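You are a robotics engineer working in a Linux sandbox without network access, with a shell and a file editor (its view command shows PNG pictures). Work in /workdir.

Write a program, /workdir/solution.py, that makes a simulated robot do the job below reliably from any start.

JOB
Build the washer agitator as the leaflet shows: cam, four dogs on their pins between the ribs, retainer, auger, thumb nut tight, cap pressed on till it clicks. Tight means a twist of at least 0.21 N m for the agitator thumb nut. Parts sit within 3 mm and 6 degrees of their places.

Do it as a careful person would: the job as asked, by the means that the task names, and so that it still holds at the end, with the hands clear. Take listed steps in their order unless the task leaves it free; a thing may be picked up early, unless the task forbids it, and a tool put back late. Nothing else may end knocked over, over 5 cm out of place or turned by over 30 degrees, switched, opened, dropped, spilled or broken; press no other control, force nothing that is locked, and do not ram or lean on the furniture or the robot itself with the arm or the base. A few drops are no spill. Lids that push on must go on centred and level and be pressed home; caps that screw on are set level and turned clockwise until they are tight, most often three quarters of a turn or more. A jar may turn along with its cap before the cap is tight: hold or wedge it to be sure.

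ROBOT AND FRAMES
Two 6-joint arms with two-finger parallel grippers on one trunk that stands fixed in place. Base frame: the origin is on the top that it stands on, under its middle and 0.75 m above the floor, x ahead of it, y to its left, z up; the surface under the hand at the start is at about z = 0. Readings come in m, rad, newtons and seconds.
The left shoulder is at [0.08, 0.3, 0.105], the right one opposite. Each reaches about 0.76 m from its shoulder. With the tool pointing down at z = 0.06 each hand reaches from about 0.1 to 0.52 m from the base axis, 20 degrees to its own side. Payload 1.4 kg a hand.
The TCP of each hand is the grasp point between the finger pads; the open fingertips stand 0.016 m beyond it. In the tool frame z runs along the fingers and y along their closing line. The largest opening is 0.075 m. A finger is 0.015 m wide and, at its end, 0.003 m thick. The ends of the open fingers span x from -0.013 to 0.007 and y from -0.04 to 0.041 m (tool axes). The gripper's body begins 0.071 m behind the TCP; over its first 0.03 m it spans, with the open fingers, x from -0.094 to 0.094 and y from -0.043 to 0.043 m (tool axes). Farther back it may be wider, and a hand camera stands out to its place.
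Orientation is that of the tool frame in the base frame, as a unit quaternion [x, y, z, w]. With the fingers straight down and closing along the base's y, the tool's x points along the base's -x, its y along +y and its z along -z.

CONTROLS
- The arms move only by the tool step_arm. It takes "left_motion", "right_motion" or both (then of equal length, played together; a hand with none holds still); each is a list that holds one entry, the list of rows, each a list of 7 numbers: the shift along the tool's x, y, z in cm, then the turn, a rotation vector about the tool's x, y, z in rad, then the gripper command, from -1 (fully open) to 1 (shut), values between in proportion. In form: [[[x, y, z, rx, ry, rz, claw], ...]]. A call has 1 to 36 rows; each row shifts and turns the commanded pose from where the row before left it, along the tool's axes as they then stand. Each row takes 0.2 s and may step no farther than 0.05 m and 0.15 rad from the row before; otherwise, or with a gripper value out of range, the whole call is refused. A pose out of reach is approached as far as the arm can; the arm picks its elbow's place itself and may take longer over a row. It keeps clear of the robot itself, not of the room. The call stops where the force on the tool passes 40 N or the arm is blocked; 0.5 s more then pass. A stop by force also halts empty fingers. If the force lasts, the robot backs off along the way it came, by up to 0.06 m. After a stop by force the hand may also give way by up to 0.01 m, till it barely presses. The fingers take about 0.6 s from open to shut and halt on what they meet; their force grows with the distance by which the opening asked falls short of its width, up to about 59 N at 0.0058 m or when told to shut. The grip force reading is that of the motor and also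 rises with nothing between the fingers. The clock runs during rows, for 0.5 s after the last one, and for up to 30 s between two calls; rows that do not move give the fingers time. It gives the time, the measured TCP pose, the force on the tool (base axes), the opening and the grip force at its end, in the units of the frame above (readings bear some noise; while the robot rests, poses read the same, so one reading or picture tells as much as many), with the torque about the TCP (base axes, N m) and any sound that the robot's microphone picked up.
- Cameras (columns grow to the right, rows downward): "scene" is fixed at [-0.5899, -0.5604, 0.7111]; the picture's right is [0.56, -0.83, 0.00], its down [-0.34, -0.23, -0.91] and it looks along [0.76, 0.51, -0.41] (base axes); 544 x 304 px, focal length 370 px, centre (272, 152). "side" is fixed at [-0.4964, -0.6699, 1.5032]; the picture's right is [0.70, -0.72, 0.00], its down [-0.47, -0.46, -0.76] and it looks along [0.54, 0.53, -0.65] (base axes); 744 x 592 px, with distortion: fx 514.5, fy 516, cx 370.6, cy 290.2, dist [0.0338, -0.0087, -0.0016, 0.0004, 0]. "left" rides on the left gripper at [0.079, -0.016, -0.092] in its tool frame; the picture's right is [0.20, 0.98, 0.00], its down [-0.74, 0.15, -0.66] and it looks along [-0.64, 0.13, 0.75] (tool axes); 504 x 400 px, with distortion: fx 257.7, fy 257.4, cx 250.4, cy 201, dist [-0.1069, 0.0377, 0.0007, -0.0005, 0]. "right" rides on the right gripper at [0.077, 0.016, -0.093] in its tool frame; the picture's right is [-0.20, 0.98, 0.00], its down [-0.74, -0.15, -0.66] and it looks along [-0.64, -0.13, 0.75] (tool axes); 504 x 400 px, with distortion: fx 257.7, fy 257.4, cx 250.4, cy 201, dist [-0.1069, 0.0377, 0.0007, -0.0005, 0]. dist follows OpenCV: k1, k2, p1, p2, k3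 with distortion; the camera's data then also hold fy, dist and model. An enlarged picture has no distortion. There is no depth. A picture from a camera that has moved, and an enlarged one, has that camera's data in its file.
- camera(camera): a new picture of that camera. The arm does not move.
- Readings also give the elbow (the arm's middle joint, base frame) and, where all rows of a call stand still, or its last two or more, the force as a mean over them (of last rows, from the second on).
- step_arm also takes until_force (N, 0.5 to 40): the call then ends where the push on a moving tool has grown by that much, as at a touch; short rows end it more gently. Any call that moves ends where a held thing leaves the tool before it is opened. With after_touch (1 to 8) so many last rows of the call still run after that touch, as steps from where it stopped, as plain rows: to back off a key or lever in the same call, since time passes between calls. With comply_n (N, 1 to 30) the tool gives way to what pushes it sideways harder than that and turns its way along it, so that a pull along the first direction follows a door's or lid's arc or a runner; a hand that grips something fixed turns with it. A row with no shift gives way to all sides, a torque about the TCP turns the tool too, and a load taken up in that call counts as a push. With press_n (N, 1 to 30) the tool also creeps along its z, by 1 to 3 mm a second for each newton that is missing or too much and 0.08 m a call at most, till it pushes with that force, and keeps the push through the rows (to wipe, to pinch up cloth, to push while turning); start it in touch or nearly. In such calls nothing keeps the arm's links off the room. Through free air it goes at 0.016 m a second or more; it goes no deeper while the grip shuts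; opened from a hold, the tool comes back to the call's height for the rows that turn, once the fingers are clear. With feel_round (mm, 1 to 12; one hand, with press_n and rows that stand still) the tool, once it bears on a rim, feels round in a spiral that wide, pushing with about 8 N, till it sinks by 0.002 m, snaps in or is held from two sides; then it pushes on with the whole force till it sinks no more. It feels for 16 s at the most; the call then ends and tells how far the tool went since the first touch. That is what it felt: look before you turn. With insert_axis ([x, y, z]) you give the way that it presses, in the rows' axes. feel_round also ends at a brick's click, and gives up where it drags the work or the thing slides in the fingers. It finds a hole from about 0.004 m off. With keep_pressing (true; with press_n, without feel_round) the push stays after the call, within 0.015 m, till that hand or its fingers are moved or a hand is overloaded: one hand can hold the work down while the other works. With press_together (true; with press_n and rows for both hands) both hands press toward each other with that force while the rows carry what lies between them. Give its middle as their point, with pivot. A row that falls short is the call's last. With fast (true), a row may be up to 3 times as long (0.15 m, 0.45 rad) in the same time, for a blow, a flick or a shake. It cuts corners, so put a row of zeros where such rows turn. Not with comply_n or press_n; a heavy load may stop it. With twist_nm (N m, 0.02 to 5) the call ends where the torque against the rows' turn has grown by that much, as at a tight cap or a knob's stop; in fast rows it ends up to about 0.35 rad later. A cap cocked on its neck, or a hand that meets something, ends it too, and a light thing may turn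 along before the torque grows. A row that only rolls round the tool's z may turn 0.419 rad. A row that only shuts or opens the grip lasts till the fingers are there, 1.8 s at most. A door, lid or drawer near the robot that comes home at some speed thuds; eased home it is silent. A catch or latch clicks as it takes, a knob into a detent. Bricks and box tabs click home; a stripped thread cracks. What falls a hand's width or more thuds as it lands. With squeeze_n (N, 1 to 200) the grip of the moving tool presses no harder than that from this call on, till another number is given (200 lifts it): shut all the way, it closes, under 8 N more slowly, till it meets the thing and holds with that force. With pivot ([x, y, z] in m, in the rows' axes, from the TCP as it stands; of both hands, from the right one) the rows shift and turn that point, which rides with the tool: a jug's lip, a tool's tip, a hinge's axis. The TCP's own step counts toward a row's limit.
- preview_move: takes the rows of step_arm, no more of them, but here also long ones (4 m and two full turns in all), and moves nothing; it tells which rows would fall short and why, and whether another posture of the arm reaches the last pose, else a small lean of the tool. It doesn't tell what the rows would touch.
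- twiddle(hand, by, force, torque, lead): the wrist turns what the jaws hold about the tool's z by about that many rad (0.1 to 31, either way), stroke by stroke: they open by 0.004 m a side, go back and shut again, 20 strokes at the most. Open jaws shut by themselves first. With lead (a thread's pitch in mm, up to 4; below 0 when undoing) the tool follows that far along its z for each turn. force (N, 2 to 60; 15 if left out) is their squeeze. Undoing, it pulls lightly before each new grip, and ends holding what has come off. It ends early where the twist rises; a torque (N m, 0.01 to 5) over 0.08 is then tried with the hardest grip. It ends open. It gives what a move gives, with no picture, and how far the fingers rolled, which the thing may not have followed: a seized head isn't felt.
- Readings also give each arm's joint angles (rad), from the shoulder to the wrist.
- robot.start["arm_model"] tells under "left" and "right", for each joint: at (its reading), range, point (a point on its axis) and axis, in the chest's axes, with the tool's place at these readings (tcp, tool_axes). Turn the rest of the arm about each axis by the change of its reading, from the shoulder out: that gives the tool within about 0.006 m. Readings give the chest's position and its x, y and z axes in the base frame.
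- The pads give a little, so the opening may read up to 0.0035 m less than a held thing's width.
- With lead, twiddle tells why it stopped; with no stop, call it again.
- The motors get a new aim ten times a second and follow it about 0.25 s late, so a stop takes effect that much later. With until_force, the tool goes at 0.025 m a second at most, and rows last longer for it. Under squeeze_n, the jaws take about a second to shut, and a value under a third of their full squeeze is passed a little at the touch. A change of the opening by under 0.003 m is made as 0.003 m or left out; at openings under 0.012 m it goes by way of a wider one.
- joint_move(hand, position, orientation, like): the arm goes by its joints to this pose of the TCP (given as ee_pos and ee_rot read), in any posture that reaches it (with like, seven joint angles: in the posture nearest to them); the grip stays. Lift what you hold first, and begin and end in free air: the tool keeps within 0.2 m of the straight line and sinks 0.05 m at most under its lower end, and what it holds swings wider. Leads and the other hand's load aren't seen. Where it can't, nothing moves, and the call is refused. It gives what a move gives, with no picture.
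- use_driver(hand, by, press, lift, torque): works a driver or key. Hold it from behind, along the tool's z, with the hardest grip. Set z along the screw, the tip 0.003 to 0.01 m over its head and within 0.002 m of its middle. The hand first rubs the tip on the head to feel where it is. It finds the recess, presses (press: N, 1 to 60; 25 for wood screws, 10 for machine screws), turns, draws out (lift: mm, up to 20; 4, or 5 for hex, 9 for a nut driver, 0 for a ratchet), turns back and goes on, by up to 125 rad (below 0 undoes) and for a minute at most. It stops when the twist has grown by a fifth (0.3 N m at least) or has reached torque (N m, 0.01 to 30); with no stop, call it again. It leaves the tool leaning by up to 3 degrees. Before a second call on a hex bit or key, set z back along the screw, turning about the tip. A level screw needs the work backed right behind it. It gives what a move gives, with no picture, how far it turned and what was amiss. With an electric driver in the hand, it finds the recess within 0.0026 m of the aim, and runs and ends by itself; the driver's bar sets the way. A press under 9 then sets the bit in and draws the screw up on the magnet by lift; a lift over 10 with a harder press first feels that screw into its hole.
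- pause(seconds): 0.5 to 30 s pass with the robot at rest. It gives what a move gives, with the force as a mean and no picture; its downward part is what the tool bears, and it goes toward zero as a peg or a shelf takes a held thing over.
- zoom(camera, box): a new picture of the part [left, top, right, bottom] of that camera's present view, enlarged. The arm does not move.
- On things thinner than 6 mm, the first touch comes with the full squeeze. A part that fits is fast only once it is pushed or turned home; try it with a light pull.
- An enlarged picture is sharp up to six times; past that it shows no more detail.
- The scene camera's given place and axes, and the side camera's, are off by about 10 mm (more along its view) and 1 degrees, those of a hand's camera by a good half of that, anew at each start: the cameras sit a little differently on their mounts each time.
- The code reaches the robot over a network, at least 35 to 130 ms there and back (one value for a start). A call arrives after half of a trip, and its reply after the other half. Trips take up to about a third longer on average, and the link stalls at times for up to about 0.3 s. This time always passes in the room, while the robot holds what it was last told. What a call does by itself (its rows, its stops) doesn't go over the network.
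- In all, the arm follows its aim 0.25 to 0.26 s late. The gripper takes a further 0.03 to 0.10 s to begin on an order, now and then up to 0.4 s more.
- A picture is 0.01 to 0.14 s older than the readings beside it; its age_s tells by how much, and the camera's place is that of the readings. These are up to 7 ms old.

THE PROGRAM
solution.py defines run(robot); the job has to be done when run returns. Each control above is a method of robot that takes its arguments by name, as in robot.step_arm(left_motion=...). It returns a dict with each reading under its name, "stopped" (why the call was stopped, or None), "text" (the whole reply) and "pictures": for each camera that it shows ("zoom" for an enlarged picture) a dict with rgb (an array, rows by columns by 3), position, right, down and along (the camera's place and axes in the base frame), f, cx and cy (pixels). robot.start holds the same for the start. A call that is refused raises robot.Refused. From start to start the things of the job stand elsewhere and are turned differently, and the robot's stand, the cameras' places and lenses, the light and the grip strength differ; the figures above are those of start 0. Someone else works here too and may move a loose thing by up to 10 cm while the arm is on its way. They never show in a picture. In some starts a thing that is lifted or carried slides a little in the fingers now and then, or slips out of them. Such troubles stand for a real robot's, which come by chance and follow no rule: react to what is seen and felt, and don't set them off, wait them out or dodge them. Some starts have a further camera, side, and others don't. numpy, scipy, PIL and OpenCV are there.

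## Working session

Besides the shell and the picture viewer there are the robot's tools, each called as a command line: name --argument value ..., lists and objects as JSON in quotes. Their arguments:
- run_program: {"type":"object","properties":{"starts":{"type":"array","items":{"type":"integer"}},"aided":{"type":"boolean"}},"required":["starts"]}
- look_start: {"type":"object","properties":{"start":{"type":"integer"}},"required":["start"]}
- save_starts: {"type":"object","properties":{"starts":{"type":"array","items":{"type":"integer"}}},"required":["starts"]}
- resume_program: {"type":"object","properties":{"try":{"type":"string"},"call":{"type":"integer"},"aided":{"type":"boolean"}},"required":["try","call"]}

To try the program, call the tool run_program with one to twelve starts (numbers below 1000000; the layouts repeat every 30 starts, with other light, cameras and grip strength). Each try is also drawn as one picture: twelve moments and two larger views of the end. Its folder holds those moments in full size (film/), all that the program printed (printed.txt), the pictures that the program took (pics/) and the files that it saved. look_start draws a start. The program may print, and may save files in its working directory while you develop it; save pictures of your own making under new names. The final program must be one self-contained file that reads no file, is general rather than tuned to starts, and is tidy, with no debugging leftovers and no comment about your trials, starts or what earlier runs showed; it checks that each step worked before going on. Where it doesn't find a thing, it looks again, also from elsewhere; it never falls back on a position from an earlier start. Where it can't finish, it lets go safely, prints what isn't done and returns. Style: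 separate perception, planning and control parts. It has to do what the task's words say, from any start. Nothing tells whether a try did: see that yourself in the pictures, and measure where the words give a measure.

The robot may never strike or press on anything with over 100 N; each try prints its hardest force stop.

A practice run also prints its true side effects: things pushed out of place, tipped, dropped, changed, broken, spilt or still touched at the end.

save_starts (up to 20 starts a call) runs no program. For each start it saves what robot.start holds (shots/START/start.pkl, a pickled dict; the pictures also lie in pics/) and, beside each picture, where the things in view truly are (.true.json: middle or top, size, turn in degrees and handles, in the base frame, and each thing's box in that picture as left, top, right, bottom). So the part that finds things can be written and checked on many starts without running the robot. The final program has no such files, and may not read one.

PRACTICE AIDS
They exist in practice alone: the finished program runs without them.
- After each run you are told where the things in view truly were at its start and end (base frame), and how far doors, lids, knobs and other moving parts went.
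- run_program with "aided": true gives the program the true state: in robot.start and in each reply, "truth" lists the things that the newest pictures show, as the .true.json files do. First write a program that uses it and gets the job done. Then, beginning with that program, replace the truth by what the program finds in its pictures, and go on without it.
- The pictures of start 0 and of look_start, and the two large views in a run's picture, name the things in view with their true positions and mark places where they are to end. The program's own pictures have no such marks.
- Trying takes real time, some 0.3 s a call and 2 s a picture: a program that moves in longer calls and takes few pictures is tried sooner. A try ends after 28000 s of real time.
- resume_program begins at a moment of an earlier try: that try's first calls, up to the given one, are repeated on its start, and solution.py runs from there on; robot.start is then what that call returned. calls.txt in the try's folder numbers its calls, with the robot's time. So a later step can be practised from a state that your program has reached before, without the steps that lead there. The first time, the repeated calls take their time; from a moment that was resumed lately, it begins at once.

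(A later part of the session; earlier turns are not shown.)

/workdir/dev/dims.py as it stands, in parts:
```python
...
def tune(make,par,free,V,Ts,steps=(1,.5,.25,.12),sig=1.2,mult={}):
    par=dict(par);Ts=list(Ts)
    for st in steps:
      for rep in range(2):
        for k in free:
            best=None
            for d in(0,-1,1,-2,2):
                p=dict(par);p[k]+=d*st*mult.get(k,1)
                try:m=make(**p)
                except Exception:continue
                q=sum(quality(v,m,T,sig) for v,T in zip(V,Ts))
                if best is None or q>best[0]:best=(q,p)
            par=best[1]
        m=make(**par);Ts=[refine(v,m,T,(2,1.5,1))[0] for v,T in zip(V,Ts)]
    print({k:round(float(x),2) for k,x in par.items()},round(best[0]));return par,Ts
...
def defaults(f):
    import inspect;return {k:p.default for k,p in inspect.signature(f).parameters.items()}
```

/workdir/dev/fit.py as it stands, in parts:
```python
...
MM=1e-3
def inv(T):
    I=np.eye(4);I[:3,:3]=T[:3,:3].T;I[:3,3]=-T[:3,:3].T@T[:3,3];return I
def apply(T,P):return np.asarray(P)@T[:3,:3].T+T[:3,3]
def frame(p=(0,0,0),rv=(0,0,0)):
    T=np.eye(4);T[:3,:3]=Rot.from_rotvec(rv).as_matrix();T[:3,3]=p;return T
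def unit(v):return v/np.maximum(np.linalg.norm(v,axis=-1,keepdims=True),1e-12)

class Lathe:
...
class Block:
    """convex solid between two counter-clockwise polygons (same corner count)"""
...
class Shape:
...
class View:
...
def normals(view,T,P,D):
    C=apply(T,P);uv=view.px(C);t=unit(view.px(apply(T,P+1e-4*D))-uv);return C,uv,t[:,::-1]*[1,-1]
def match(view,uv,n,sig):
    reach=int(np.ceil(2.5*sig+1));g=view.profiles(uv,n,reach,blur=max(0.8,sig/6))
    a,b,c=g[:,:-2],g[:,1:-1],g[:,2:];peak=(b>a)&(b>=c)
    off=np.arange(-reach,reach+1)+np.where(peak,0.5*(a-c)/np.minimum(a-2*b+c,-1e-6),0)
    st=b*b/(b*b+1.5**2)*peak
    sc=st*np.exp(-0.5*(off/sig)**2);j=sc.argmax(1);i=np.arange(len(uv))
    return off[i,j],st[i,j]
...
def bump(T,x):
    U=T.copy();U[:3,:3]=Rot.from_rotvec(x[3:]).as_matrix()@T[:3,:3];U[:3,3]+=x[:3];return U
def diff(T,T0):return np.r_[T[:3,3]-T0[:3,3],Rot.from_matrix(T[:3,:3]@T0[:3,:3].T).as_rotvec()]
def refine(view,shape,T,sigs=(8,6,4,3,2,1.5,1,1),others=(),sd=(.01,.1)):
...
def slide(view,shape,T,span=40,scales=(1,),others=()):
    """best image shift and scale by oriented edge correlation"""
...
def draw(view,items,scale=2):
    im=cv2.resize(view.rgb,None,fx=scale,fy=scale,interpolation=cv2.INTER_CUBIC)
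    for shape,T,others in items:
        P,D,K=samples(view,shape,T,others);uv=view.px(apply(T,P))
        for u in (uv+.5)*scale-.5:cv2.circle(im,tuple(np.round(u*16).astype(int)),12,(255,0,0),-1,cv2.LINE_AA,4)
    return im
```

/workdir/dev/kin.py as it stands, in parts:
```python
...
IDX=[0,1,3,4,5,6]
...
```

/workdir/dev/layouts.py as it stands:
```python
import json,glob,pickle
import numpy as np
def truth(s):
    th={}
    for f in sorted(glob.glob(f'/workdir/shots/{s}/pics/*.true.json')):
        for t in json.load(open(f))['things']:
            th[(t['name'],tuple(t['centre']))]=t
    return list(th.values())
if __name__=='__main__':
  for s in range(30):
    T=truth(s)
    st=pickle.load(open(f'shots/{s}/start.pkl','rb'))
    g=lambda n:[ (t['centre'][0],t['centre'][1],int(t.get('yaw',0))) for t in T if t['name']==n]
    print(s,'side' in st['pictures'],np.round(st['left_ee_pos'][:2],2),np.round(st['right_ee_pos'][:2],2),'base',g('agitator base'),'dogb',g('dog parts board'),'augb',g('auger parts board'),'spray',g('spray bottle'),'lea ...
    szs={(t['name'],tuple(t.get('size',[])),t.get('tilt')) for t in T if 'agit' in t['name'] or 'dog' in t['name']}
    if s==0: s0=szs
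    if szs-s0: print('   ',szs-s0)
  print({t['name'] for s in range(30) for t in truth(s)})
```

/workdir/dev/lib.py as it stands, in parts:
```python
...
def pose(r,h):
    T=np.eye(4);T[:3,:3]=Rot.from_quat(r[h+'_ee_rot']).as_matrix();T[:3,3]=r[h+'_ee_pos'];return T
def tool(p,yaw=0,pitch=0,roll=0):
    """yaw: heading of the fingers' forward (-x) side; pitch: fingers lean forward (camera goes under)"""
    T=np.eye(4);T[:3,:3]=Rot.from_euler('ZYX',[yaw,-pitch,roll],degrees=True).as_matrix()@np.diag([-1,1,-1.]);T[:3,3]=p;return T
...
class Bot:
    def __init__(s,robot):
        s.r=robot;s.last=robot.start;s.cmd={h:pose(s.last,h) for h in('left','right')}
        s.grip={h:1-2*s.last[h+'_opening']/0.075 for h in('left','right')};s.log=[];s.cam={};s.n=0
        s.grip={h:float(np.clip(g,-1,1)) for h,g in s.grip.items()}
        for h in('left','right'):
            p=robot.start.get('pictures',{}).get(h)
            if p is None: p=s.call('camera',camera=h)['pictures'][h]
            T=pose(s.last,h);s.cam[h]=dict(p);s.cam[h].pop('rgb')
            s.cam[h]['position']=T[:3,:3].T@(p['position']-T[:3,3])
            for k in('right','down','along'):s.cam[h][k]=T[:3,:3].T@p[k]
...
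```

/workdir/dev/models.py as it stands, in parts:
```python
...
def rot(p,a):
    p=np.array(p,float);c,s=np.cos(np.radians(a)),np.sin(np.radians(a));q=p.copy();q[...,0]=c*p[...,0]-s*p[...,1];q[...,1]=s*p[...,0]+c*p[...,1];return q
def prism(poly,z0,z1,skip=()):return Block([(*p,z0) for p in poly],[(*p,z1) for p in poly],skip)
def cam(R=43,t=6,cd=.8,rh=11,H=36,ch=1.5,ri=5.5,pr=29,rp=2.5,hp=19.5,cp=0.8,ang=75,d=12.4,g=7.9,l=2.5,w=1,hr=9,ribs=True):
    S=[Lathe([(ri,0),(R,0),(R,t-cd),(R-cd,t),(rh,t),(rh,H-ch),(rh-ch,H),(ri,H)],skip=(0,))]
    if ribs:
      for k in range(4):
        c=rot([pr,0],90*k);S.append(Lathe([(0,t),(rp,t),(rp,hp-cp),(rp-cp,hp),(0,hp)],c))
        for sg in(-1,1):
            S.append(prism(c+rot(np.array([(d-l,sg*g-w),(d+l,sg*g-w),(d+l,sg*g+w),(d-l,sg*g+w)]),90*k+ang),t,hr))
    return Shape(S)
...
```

View /workdir/tmp/a.png

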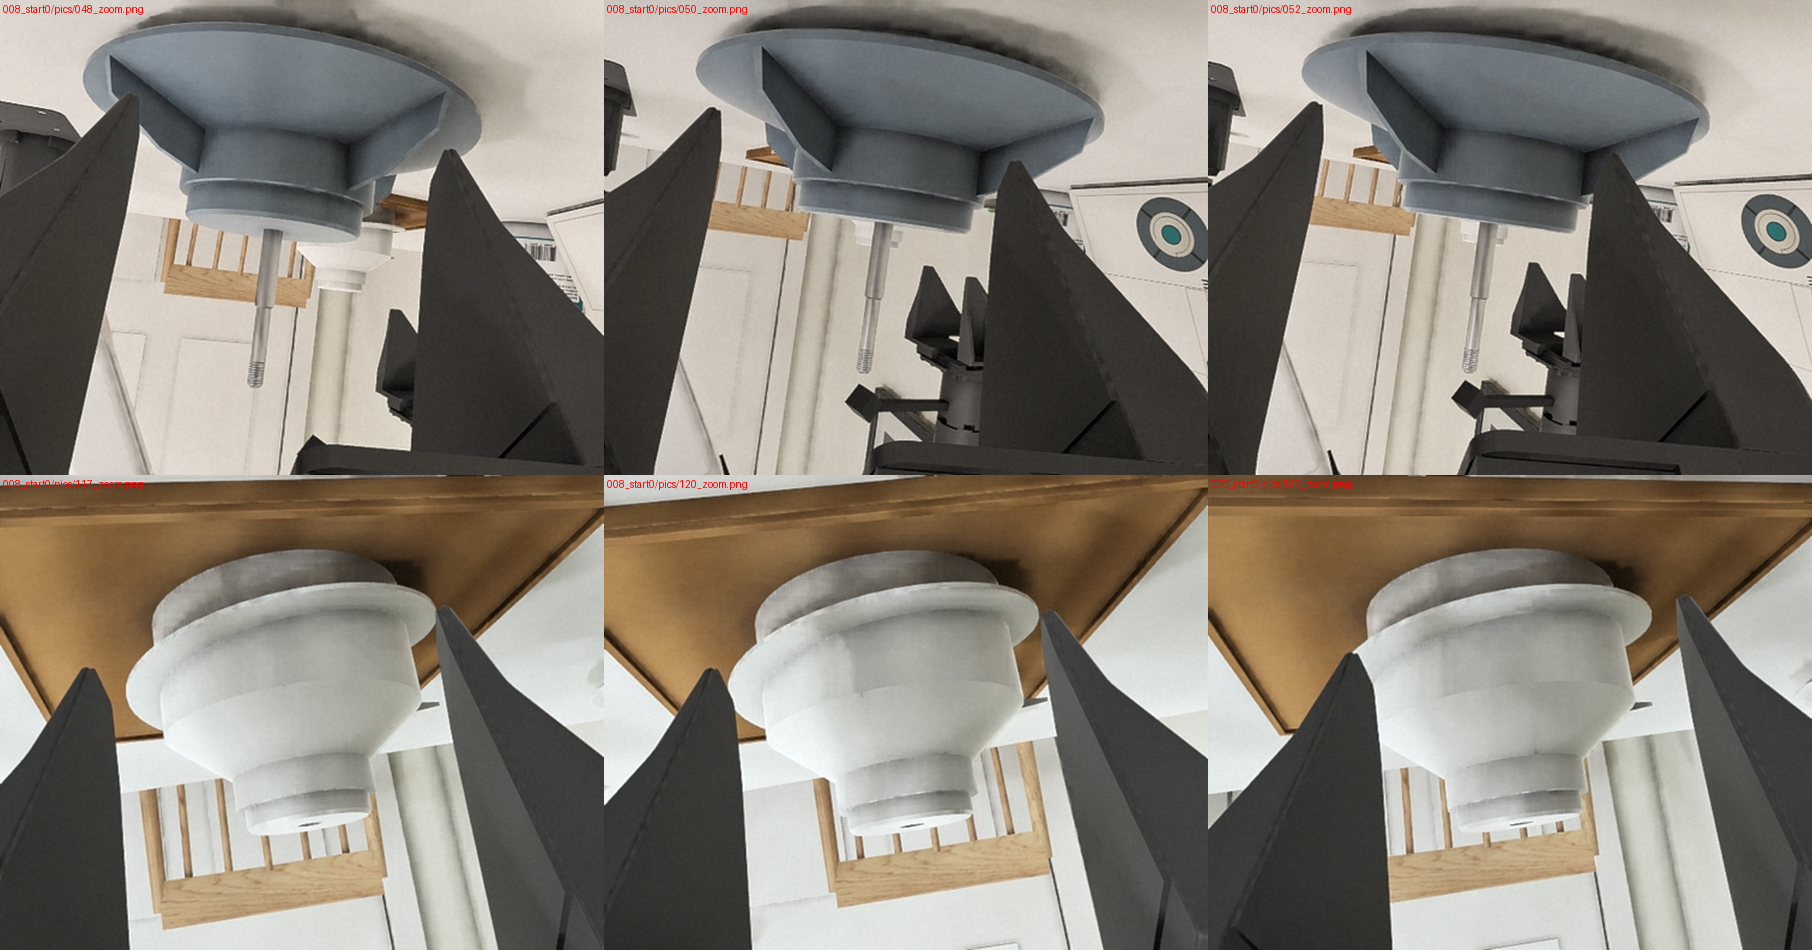

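```bash
cd /workdir; python3 - <<'E'
s=open('dev/models.py').read()
s=s[:s.index('def cam(')]+'''def cam(R=43,t=6,cd=.8,rh=11,H=36,ch=1.5,ri=5.5,pr=29,rp=2.6,hp=21,cp=0.9,ang=75,d=12.5,g=7.9,l=2.5,w=1,hr=10,ribs=True):
    S=[Lathe([(ri,0),(R,0),(R,t-cd),(R-cd,t),(rh,t),(rh,H-ch),(rh-ch,H),(ri,H)],skip=(0,))]
    if ribs:
      for k in range(4):
        c=rot([pr,0],90*k);S.append(Lathe([(0,t),(rp,t),(rp,hp-cp),(rp-cp,hp),(0,hp)],c))
        for sg in(-1,1):
            S.append(prism(c+rot(np.array([(d-l,sg*g-w),(d+l,sg*g-w),(d+l,sg*g+w),(d-l,sg*g+w)]),90*k+ang),t,hr))
    return Shape(S)
def dog(R=7,H=14,ch=1,ri=3.2,ci=1,x0=4.5,w0=6.4,x1=20,w1=4.4):
    out=lambda z,c:[(x0,c-w0,z),(x1,c-w1,z),(x1,w1-c,z),(x0,w0-c,z)]
    return Shape([Lathe([(ri,0),(R-ch,0),(R,ch),(R,H-ch),(R-ch,H),(ri+ci,H),(ri,H-ci)],skip=(0,1)),
      Block(out(ch,0),out(H-ch,0),skip=(3,5,7)),Block(out(H-ch,0),out(H,ch),skip=(0,1,2,3,7,8,9,10,11))])
def retainer(R=41,t=3,rh=16,H=17,ch=1,ri=12):
    return Shape([Lathe([(ri,0),(R,0),(R,t),(rh,t),(rh,H-ch),(rh-ch,H),(ri,H)])])
def base(R=100,zb=10,t=13,r1=49.5,z0=30,z1=56,r2=45,z2=70,ch=2,s1=5,zs=110,s2=4,H=151,ct=1.5,fw=2,fr=95,fz=30,fk=75,fz2=45,fz3=52,fins=True):
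    S=[Lathe([(0,zb),(R,zb),(R,t),(r1,z0),(r1,z1),(r2,z1),(r2,z2-ch),(r2-ch,z2),(s1,z2),(s1,zs),(s2,zs+1),(s2,H-ct),(s2-ct,H),(0,H)])]
    if fins:
        pol=[(r1-1,z0-2),(fr,t),(fr,fz),(fk,fz2),(r1-1,fz3)]
        for k in range(4):S.append(Block(rot([(r,-fw,z) for r,z in pol],90*k),rot([(r,fw,z) for r,z in pol],90*k),skip=(0,4,5,9,10,14)))
    return Shape(S)
class Helix:
    def __init__(s,r0,r1,z0,pitch,turns,th,a0):s.r0,s.r1,s.z0,s.pitch,s.turns,s.th,s.a0=r0*MM,r1*MM,z0*MM,pitch*MM,turns,th*MM,np.radians(a0)
    def inside(s,P):
        r=np.hypot(P[...,0],P[...,1]);t=((np.arctan2(P[...,1],P[...,0])-s.a0)*np.sign(s.turns)/(2*np.pi))%1;m=np.zeros(r.shape,bool)
        for k in range(int(np.ceil(abs(s.turns)))):m|=(t+k<abs(s.turns))&(np.abs(P[...,2]+s.th/2-s.z0-s.pitch*(t+k))<s.th/2-1e-4)
        return m&(r<s.r1-1e-4)&(r>s.r0)
    def edges(s,eye,gap):
        t=np.arange(0,abs(s.turns),gap/(2*np.pi*s.r1));f=lambda t:np.c_[s.r1*np.cos(s.a0+np.sign(s.turns)*2*np.pi*t),s.r1*np.sin(s.a0+np.sign(s.turns)*2*np.pi*t),s.z0+s.pitch*t]
        P=f(t);D=unit(f(t+1e-4)-P);return np.vstack([P,P-[0,0,s.th]]),np.vstack([D,D]),np.r_[0*t,0*t+1].astype(int)
def auger(R=48,z1=45,r2=24,z2=64,z3=75,r3=21.5,H=84,ch=1.5,ri=4.5,fl=True,R1=61,h0=10,pitch=28,turns=1.2,th=2,a0=0):
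    return Shape([Lathe([(0,0),(R,0),(R,z1),(r2,z2),(r2,z3),(r3,z3),(r3,H-ch),(r3-ch,H),(ri,H),(ri,H-5),(0,H-5)],skip=(9,))]+([Helix(R,R1,h0,pitch,turns,th,a0)] if fl else []))
def nut(R=13.5,H=15,ch=1):return Shape([Lathe([(0,0),(R,0),(R,H-ch),(R-ch,H),(0,H)])])
def cap(R=26.5,H=31,ch=2):return Shape([Lathe([(0,0),(R,0),(R,H-ch),(R-ch,H),(0,H)])])
def fingers(op=75,xf=6,xf1=6,xf2=6,zt=16,xb=-5,t0=3,zk=-10,xk=-25,tk=6.5,zm=-35,xm=-52,ze=-52,te=22,tb0=3,tbk=6.5):
    S=[]
    for sg in(-1,1):
        q=lambda xf,xb,t,tb,z:[(xf,sg*op/2,z),(xf,sg*(op/2+t),z),(xb,sg*(op/2+tb),z),(xb,sg*op/2,z)]
        tm=tk+(te-tk)*(zm-zk)/(ze-zk);xfm=xf1+(xf2-xf1)*(zm-zk)/(ze-zk)
        S+=[Block(q(xf,xb,t0,tb0,zt),q(xf1,xk,tk,tbk,zk),skip=(4,5,6,7)),Block(q(xf1,xk,tk,tbk,zk),q(xfm,xm,tm,tm,zm),skip=range(8)),Block(q(xfm,xm,tm,tm,zm),q(xf2,-90,te,te,ze),skip=(0,1,2,3,4,5,6,7,10,11))]
    return Shape(S)
'''
open('dev/models.py','w').write(s)
E
cat > tmp/t.py <<'E'
import sys; sys.path.insert(0,'/workdir/dev')
from dims import *
from lib import pose
out=[]
start,log=pickle.load(open('runs/008_start0/log.pkl','rb'))
L=None;Z=[]
for n,k,r,c in log:
    if 'left_ee_pos' in r:L=r
    if n=='zoom':v=View(r['pictures']['zoom']);v.tool=inv(v.T)@pose(L,k['camera']);Z.append(v)
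for i in (18,21,47):
    v=Z[i];T,val=slide(v,fingers(),v.tool,50,np.arange(.94,1.07,.02));T,o=refine(v,fingers(),T,sd=(.005,.01));print(o['score'],np.round(diff(T,v.tool)*1e3,1))
    out.append(draw(v,[(fingers(),T,())],1.3))
for s in (0,1,2):
    st=pickle.load(open(f'shots/{s}/start.pkl','rb'));v=View(st['pictures']['left']);v.tool=inv(v.T)@pose(st,'left')
    T,val=slide(v,fingers(),v.tool,30,np.arange(.94,1.07,.02));T,o=refine(v,fingers(),T,sd=(.005,.01));print(o['score'],np.round(diff(T,v.tool)*1e3,1))
    out.append(draw(v,[(fingers(),T,())],1.3)[:515])
cv2.imwrite('tmp/a.png',(255*(np.vstack([np.hstack(out[:3]),np.hstack(out[3:])])[...,::-1]/255)**.6).astype(np.uint8))
E
time python3 tmp/t.py
```

```text
0.26247093081474304 [ -5.2 -10.2  -6.   74.9 -48.3   0.6]
0.29288771748542786 [ -5.1 -10.5  -4.1  81.5 -48.7  -0.7]
0.4824938476085663 [ -3.3  -1.2   7.3   0.9 -28.6  -5.3]
0.3039781451225281 [ -3.9 -11.4  -5.7  84.4 -38.8   0.3]
0.5150095820426941 [ -4.5   0.8   3.2  -2.  -44.   -1.2]
0.3361800014972687 [ 3.4 -3.1  1.6 22.5 30.7 -0.2]
real	0m2.048s
user	0m1.823s
sys	0m0.381s
```

View /workdir/tmp/a.png

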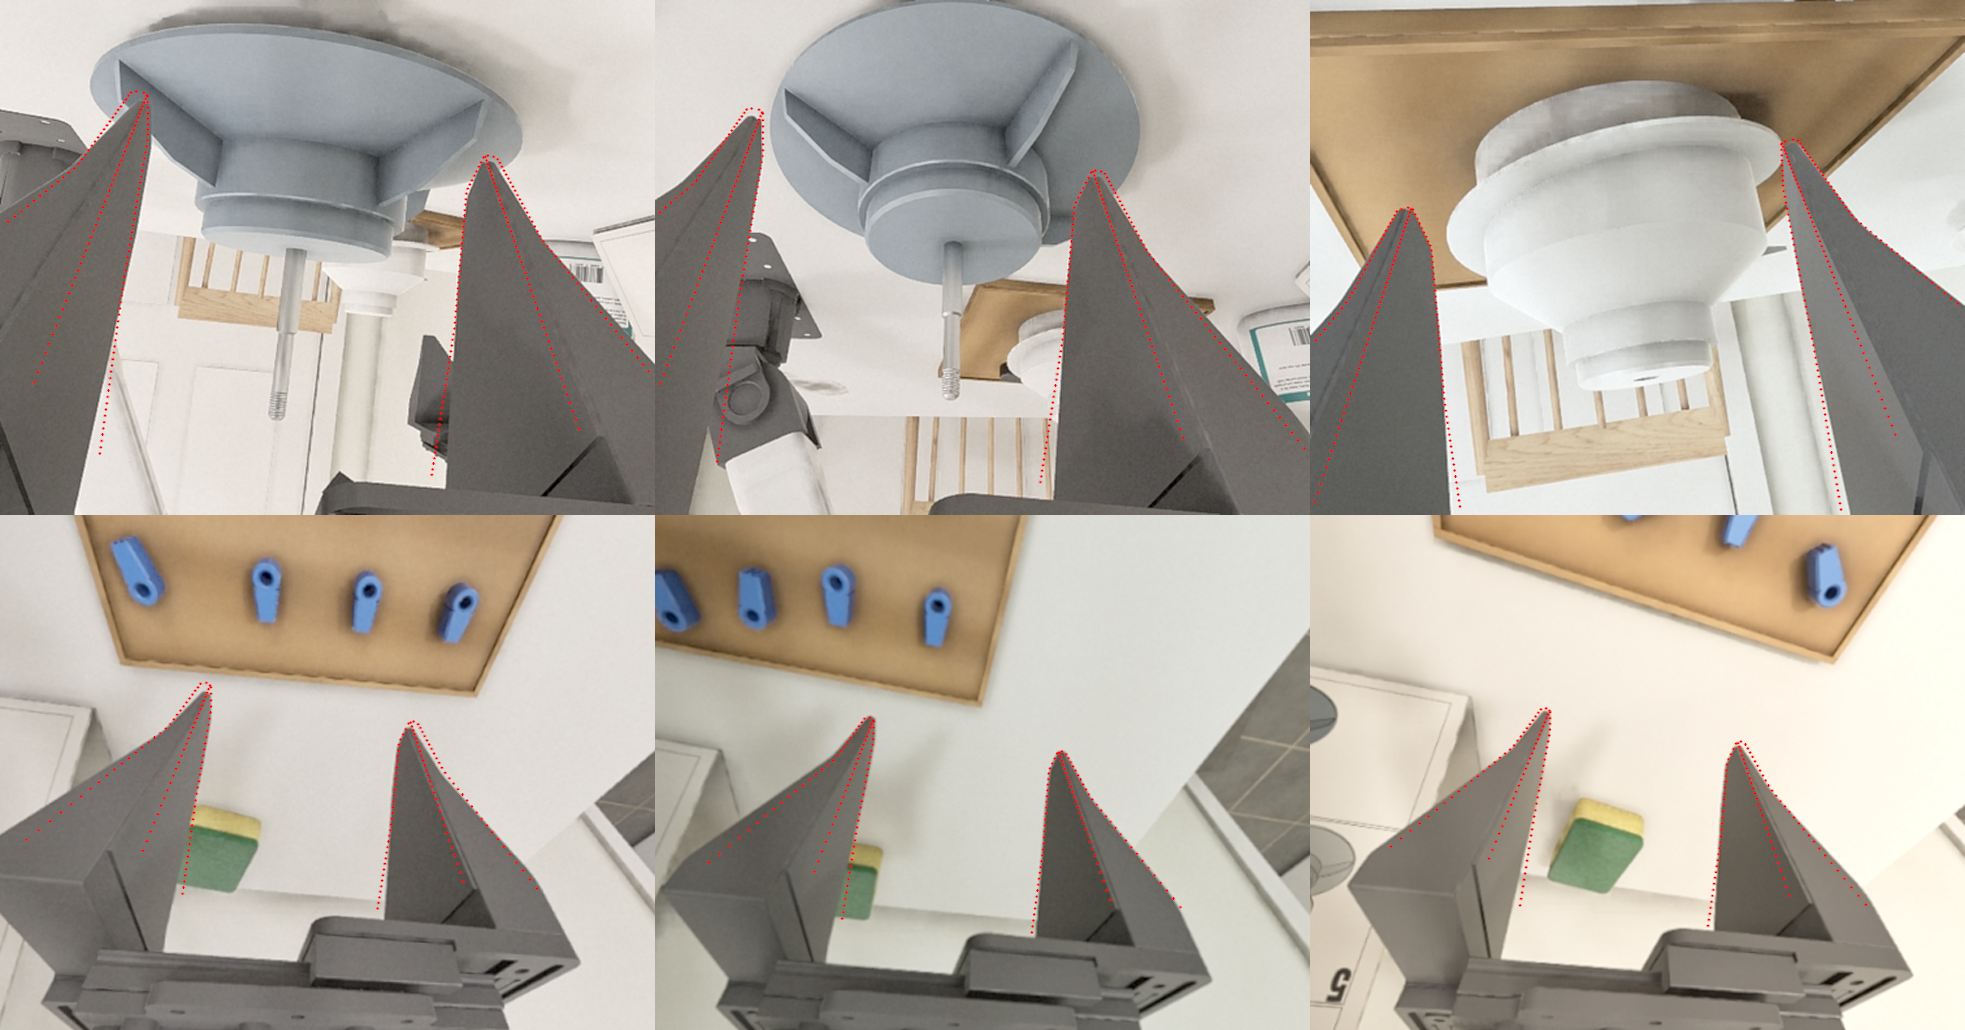

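```bash
cd /workdir; cat > tmp/t.py <<'E'
import sys; sys.path.insert(0,'/workdir/dev')
from dims import *
from lib import pose
groups=[]
for s in range(30):
    st=pickle.load(open(f'shots/{s}/start.pkl','rb'))
    for h in('left','right'):
        v=View(st['pictures'][h]);v.op=st[h+'_opening'];groups.append(dict(V=[v],T0=inv(v.T)@pose(st,h),key=(s,h)))
for s in(0,7):
    start,log=pickle.load(open(f'runs/008_start{s}/log.pkl','rb'));i=0
    for n,k,r,c in log:
        if n=='zoom':
            i+=1
            if i%4==0:v=View(r['pictures']['zoom']);v.op=.075;[g for g in groups if g['key']==(s,k['camera'])][0]['V'].append(v)
start,log=pickle.load(open(f'runs/007_start0/log.pkl','rb'))
for n,k,r,c in log[-2:]:
    v=View(list(r['pictures'].values())[0]);v.op=0;groups[0]['V'].append(v)
# vertices: A0 A1 A2 (outer), B0 (tip inner), C0 C1 C2 (back inner)
X0=np.array([[6,2.5,16],[6,6.5,-10],[6,20,-46],[6,0,16],[-5,0,16],[-25,0,-10],[-50,2,-33]],float)*MM
SD=np.array([[2,.5,.3],[3,2,4],[3,3,.01],[2,.01,.3],[2,.01,1],[3,2,.01],[5,3,.01]])*MM
seg=[(0,1,14),(1,2,14),(3,0,2),(3,4,6),(4,5,14),(5,6,12)]
Wt=[];Dt=[]
for a,b,n in seg:
    for t in (np.arange(n)+.5)/n:
        w=np.zeros(7);w[a]=1-t;w[b]=t;Wt.append(w);d=np.zeros(7);d[a]=-1;d[b]=1;Dt.append(d)
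Wt=np.array(Wt);Dt=np.array(Dt);X=X0.copy()
def pts(X,op):
    P=Wt@X+[0,op/2,0];D=unit(Dt@X);m=np.array([1,-1,1]);k=slice(None) if op>0 else slice(0,28)
    return np.vstack([P[k],P[k]*m]),np.vstack([D[k],D[k]*m]),np.vstack([Wt[k],Wt[k]]),np.r_[np.ones(len(P[k])),-np.ones(len(P[k]))]
class Sh:
    def inside(s,P):return np.zeros(P.shape[:-1],bool)
    def edges(s,e,g):P,D,_,_=pts(X,.075);return P,D,np.zeros(len(P))
for g in groups:
    T,_=slide(g['V'][0],Sh(),g['T0'],30,np.arange(.88,1.13,.015));T[:3,:3]=g['T0'][:3,:3];g['T']=T
for sig in(4,3,3,2,2,1.5,1.2,1,1,1):
    N=21+6*len(groups);H=np.zeros((N,N));b=np.zeros(N);rs=[]
    H[:21,:21]+=np.diag(SD.ravel()**-2.);b[:21]+=(X0-X).ravel()/SD.ravel()**2
    for i,g in enumerate(groups):
        T=g['T'];sl=np.r_[np.arange(21),21+6*i+np.arange(6)];w0=np.array([.004]*3+[.007]*3)**-2
        H[sl[21:],sl[21:]]+=w0;b[sl[21:]]-=w0*diff(T,g['T0'])
        for v in g['V']:
            P,D,Wv,sg=pts(X,v.op);C,uv,n=normals(v,T,P,D);ok=np.all((uv>3)&(uv<v.size-4),1)
            if ok.sum()<4:continue
            C,uv,n,Wv,sg=C[ok],uv[ok],n[ok],Wv[ok],sg[ok];z=v.f/258;off,st=match(v,uv,n,sig*z**.5);J=jac(v,T,C,n)
            gx=(J[:,:3]@T[:3,:3])*np.c_[0*sg+1,sg,0*sg+1];J=np.c_[(Wv[:,:,None]*gx[:,None,:]).reshape(-1,21),J]
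            w=st/(1+(off/(.6*sig*z**.5))**2)**2*2/z;H[np.ix_(sl,sl)]+=J.T@(w[:,None]*J);b[sl]+=J.T@(w*off);rs.append(np.median(np.abs(off)))
    x=np.linalg.solve(H,b);X+=x[:21].reshape(7,3)
    for i,g in enumerate(groups):g['T']=bump(g['T'],x[21+6*i:27+6*i])
print(np.round(X*1e3,2),np.round(np.percentile(rs,[50,90,100]),2))
E=np.array([diff(g['T'],g['T0']) for g in groups])*1e3
for k in(0,1):print(np.round(E[k::2].mean(0),1),np.round(E[k::2].std(0),1),np.round(np.abs(E[k::2]).max(0),1))
print(np.round(E[[0,1,14,15]],1))
pickle.dump({g['key']:g['T'] for g in groups},open('tmp/mounts.pkl','wb'))
out=[]
for g,j in [(groups[0],6),(groups[0],-1),(groups[1],5)]:
    v=g['V'][j];im=cv2.resize((255*(v.rgb/255)**.6).astype(np.uint8),None,fx=1.3,fy=1.3)
    for u in (v.px(apply(g['T'],pts(X,v.op)[0]))+.5)*1.3-.5:cv2.circle(im,tuple(np.round(u*16).astype(int)),16,(255,0,0),-1,cv2.LINE_AA,4)
    out.append(im)
cv2.imwrite('tmp/a.png',np.hstack(out)[...,::-1])
E
time python3 tmp/t.py
```

```text
[[ 5.760e+00  2.450e+00  1.571e+01]
 [ 6.370e+00  7.060e+00 -1.230e+01]
 [ 7.100e+00  2.045e+01 -4.600e+01]
 [ 4.720e+00  0.000e+00  1.579e+01]
 [-6.520e+00 -1.000e-02  1.536e+01]
 [-2.686e+01  2.500e-01 -1.000e+01]
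 [-4.757e+01  1.810e+00 -3.300e+01]] [0.09 0.2  3.01]
[ 0.1 -0.9  1.3 -0.6  3.7  3.2] [3.2 3.4 6.  5.7 4.5 5.6] [ 7.8 10.4 16.5 19.3 14.5 13.4]
[-0.3  0.1  0.3 -0.5 -1.  -3.1] [3.  3.2 7.2 4.5 4.1 4.1] [ 7.1  6.8 15.9  9.2 13.3 11.6]
[[ -5.3 -10.4  -3.7  19.3  -7.5  -8.2]
 [ -3.4  -1.4   6.5  -0.8 -13.3  -1. ]
 [  2.7   2.6   2.1  -1.3   6.7   5.6]
 [ -2.2   1.2   6.2   2.3  -1.5  -4.2]]
real	0m3.825s
user	0m3.597s
sys	0m0.523s
```

View /workdir/tmp/a.png

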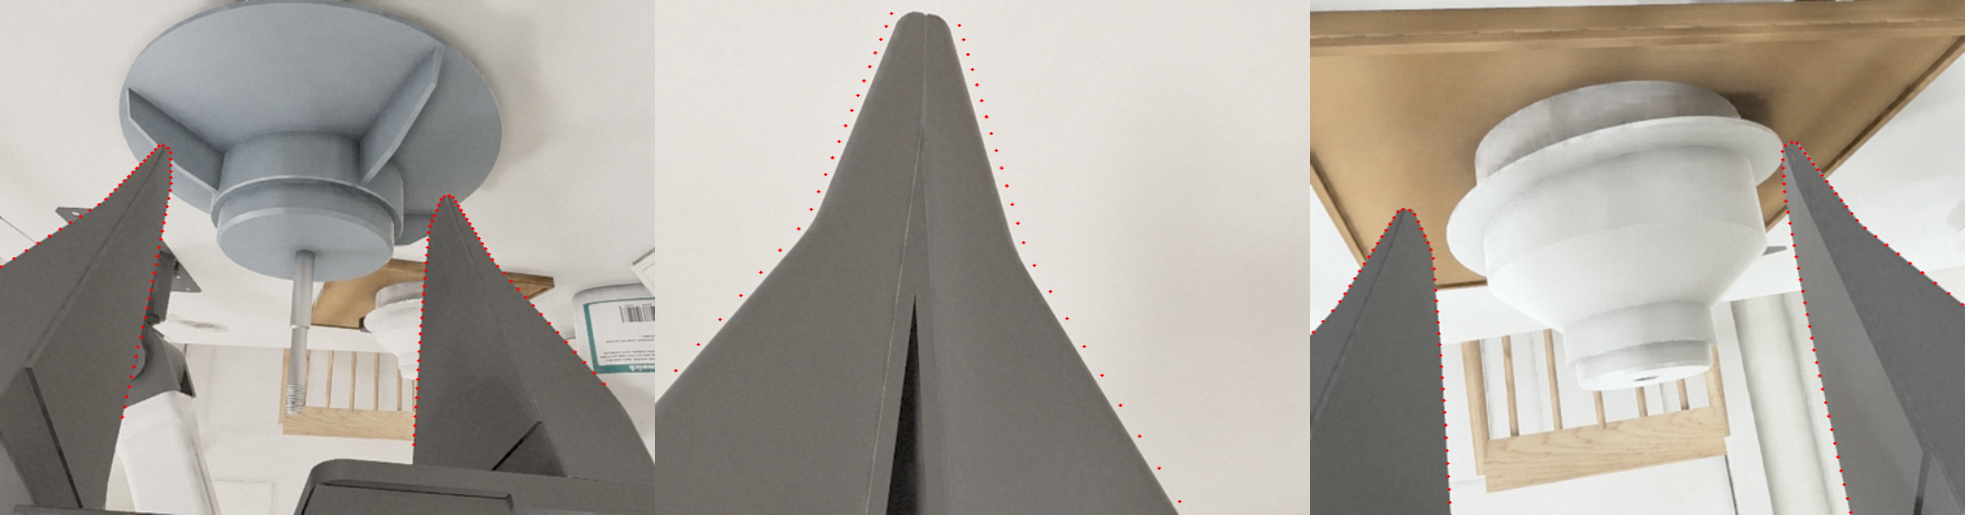

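```bash
cd /workdir; python3 - <<'E'
s=open('tmp/t.py').read()
s=s.replace("""for n,k,r,c in log[-2:]:
    v=View(list(r['pictures'].values())[0]);v.op=0;groups[0]['V'].append(v)""","""for n,k,r,c in log:
    if n=='camera':print(r.get('left_opening'))
    if 'left_opening' in r:op=r['left_opening']
    if n=='camera' and op>0.01:
        v=View(list(r['pictures'].values())[0]);v.op=op;groups[0]['V']+=[v]*5
print(op)""").replace("if op>0 else","if op>0.05 else").replace("print(np.round(X*1e3,2)","np.set_printoptions(suppress=True);print(np.round(X*1e3,2).tolist()")
open('dev/fingerfit.py','w').write(s)
E
python3 dev/fingerfit.py
```

```text
None
None
None
0.0
[[5.6, 2.62, 15.93], [5.67, 7.57, -11.5], [5.79, 21.96, -46.0], [4.86, 0.0, 15.64], [-6.53, -0.0, 15.15], [-27.92, 0.56, -10.0], [-49.27, 2.27, -33.0]] [0.09 0.15 0.94]
[ 0.2 -0.9  1.5 -0.1  1.7  1.2] [3.2 3.5 6.  5.2 4.3 5.6] [ 8.  10.5 16.8 17.2 12.4 11.5]
[-0.3  0.1  0.5  0.1  1.1 -1.1] [3.1 3.2 7.3 4.2 3.9 4.2] [ 7.2  6.8 16.6  8.3  9.6  9.1]
[[ -5.3 -10.5  -3.5  17.2  -7.7  -9.9]
 [ -3.5  -1.4   6.7   0.1  -9.6   1. ]
 [  2.8   2.7   2.2   0.1   3.2   3.7]
 [ -2.3   1.3   6.4   3.6   1.8  -2. ]]Traceback (most recent call last):
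  File "/workdir/dev/fingerfit.py", line 63, in <module>
    cv2.imwrite('tmp/a.png',np.hstack(out)[...,::-1])
                            ~~~~~~~~~^^^^^
    return _nx.concatenate(arrs, 1, dtype=dtype, casting=casting)
           ~~~~~~~~~~~~~~~^^^^^^^^^^^^^^^^^^^^^^^^^^^^^^^^^^^^^^^
ValueError: all the input array dimensions except for the concatenation axis must match exactly, but along dimension 0, the array at index 0 has size 515 and the array at index 1 has size 520
```

View /workdir/tmp/a.png

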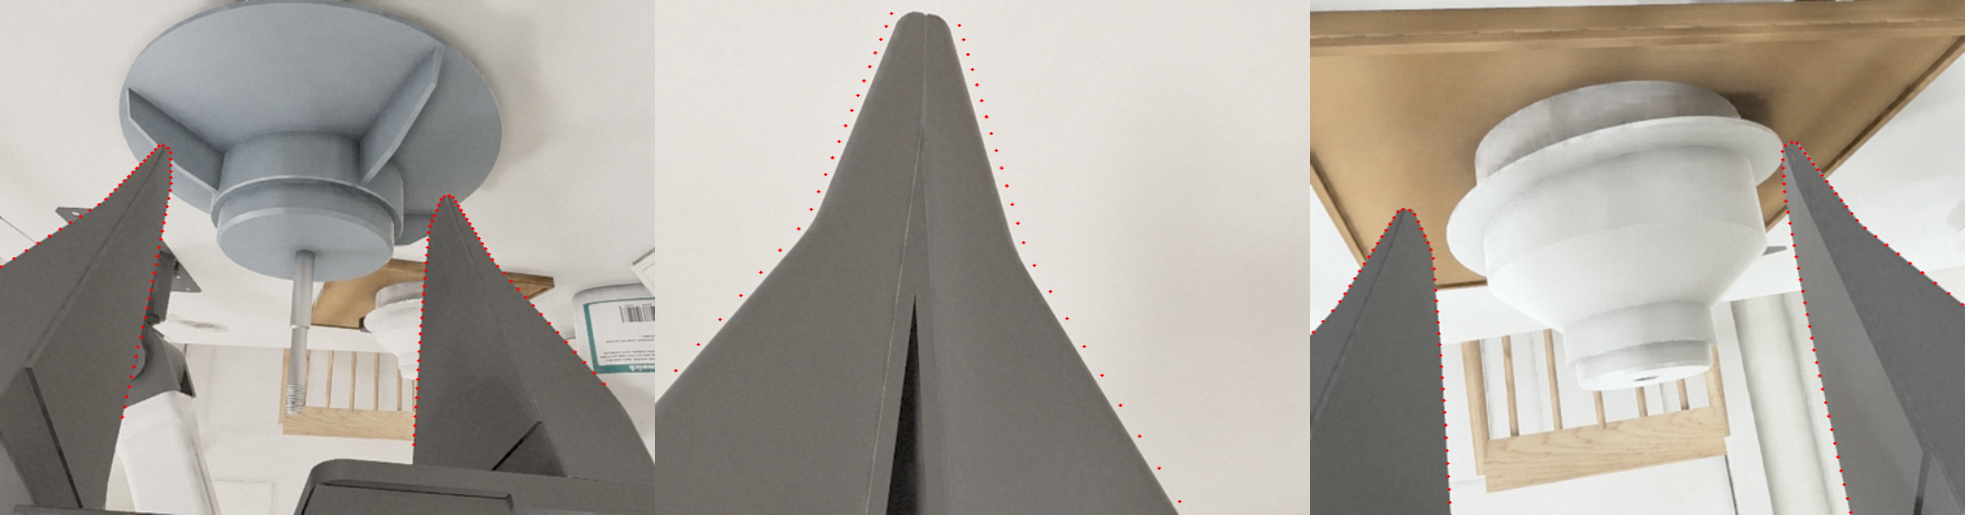

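```bash
cd /workdir; cat >> dev/dims.py <<'E'
from lib import pose
from kin import Kin,IDX
from layouts import truth
def load(d,s):
    start,log=pickle.load(open(d+'/log.pkl','rb'));M=pickle.load(open('/workdir/tmp/mounts.pkl','rb'));L=start;Z=[]
    for n,k,r,c in log:
        if 'left_ee_pos' in r:L=r
        if n=='zoom':
            v=View(r['pictures']['zoom']);h=k['camera'];v.h=h;v.tool=M[(s,h)];v.read=pose(L,h);v.q=np.array(L[h+'_joint angles'])[IDX];v.W=v.tool@inv(v.read);v.cmd=c[h];v.L=L
            v.occ=[(FING,v.tool)];Z.append(v)
    return start,Z
FING=fingers(op=73.5,xf=7.5,xf1=7.5,xf2=7.5,zt=17,xb=-8,t0=4.5,tk=9,te=26,xk=-30,tb0=4.5,tbk=9)
def tpose(s,name):
    t=[t for t in truth(s) if t['name']==name][0];return frame([*t['centre'][:2],t['foot_top_z'][0]],[0,0,np.radians(t['yaw'])])
E
sed -i 's/q=sum(quality(v,m,T,sig) for/q=sum(quality(v,m,T,sig,getattr(v,"occ",())) for/; s/Ts=\[refine(v,m,T,(2,1.5,1))\[0\]/Ts=[refine(v,m,T,(2,1.5,1),getattr(v,"occ",()),(.1,1))[0]/' dev/dims.py
cat > tmp/t.py <<'E'
import sys; sys.path.insert(0,'/workdir/dev')
from dims import *
st,Z=load('runs/008_start0',0);out=[]
V=[Z[i] for i in(18,19,21,24,30,33,36)];Ts=[]
for v in V:
    m=base(fins=False);T,val=slide(v,m,v.W@tpose(0,'agitator base'),60,np.arange(.94,1.07,.02),v.occ);T,o=refine(v,m,T,others=v.occ);Ts.append(T);print(val,o['score'])
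p=defaults(base);p['fins']=False
p,Ts=tune(base,p,['zb','t','r1','z0','z1','r2','z2','zs'],V,Ts,steps=(1,.4,.15),sig=1)
out=[draw(v,[(base(**{**p,'fins':True}),T,v.occ)],1.3) for v,T in zip(V,Ts)][:6]
pickle.dump((p,Ts),open('tmp/Ts.pkl','wb'))
cv2.imwrite('tmp/a.png',np.vstack([np.hstack(out[:3]),np.hstack(out[3:])])[...,::-1])
E
time python3 tmp/t.py
```

```text
0.44693574 0.574491560459137
0.50606155 0.5935065150260925
0.5069866 0.7075722813606262
0.50327134 0.7095068097114563
0.54627144 0.5980254411697388
0.6458609 0.5461204051971436
0.63075787 0.795116662979126
{'R': 100.0, 'zb': 10.4, 't': 14.0, 'r1': 49.25, 'z0': 31.0, 'z1': 56.0, 'r2': 45.3, 'z2': 70.0, 'ch': 2.0, 's1': 5.0, 'zs': 109.4, 's2': 4.0, 'H': 151.0, 'ct': 1.5, 'fw': 2.0, 'fr': 95.0, 'fz': 30.0, 'fk': 75.0, 'fz2': 45.0, 'fz3': 52.0, 'fins': 0.0} 3905
real	0m34.560s
user	0m31.069s
sys	0m3.703s
```

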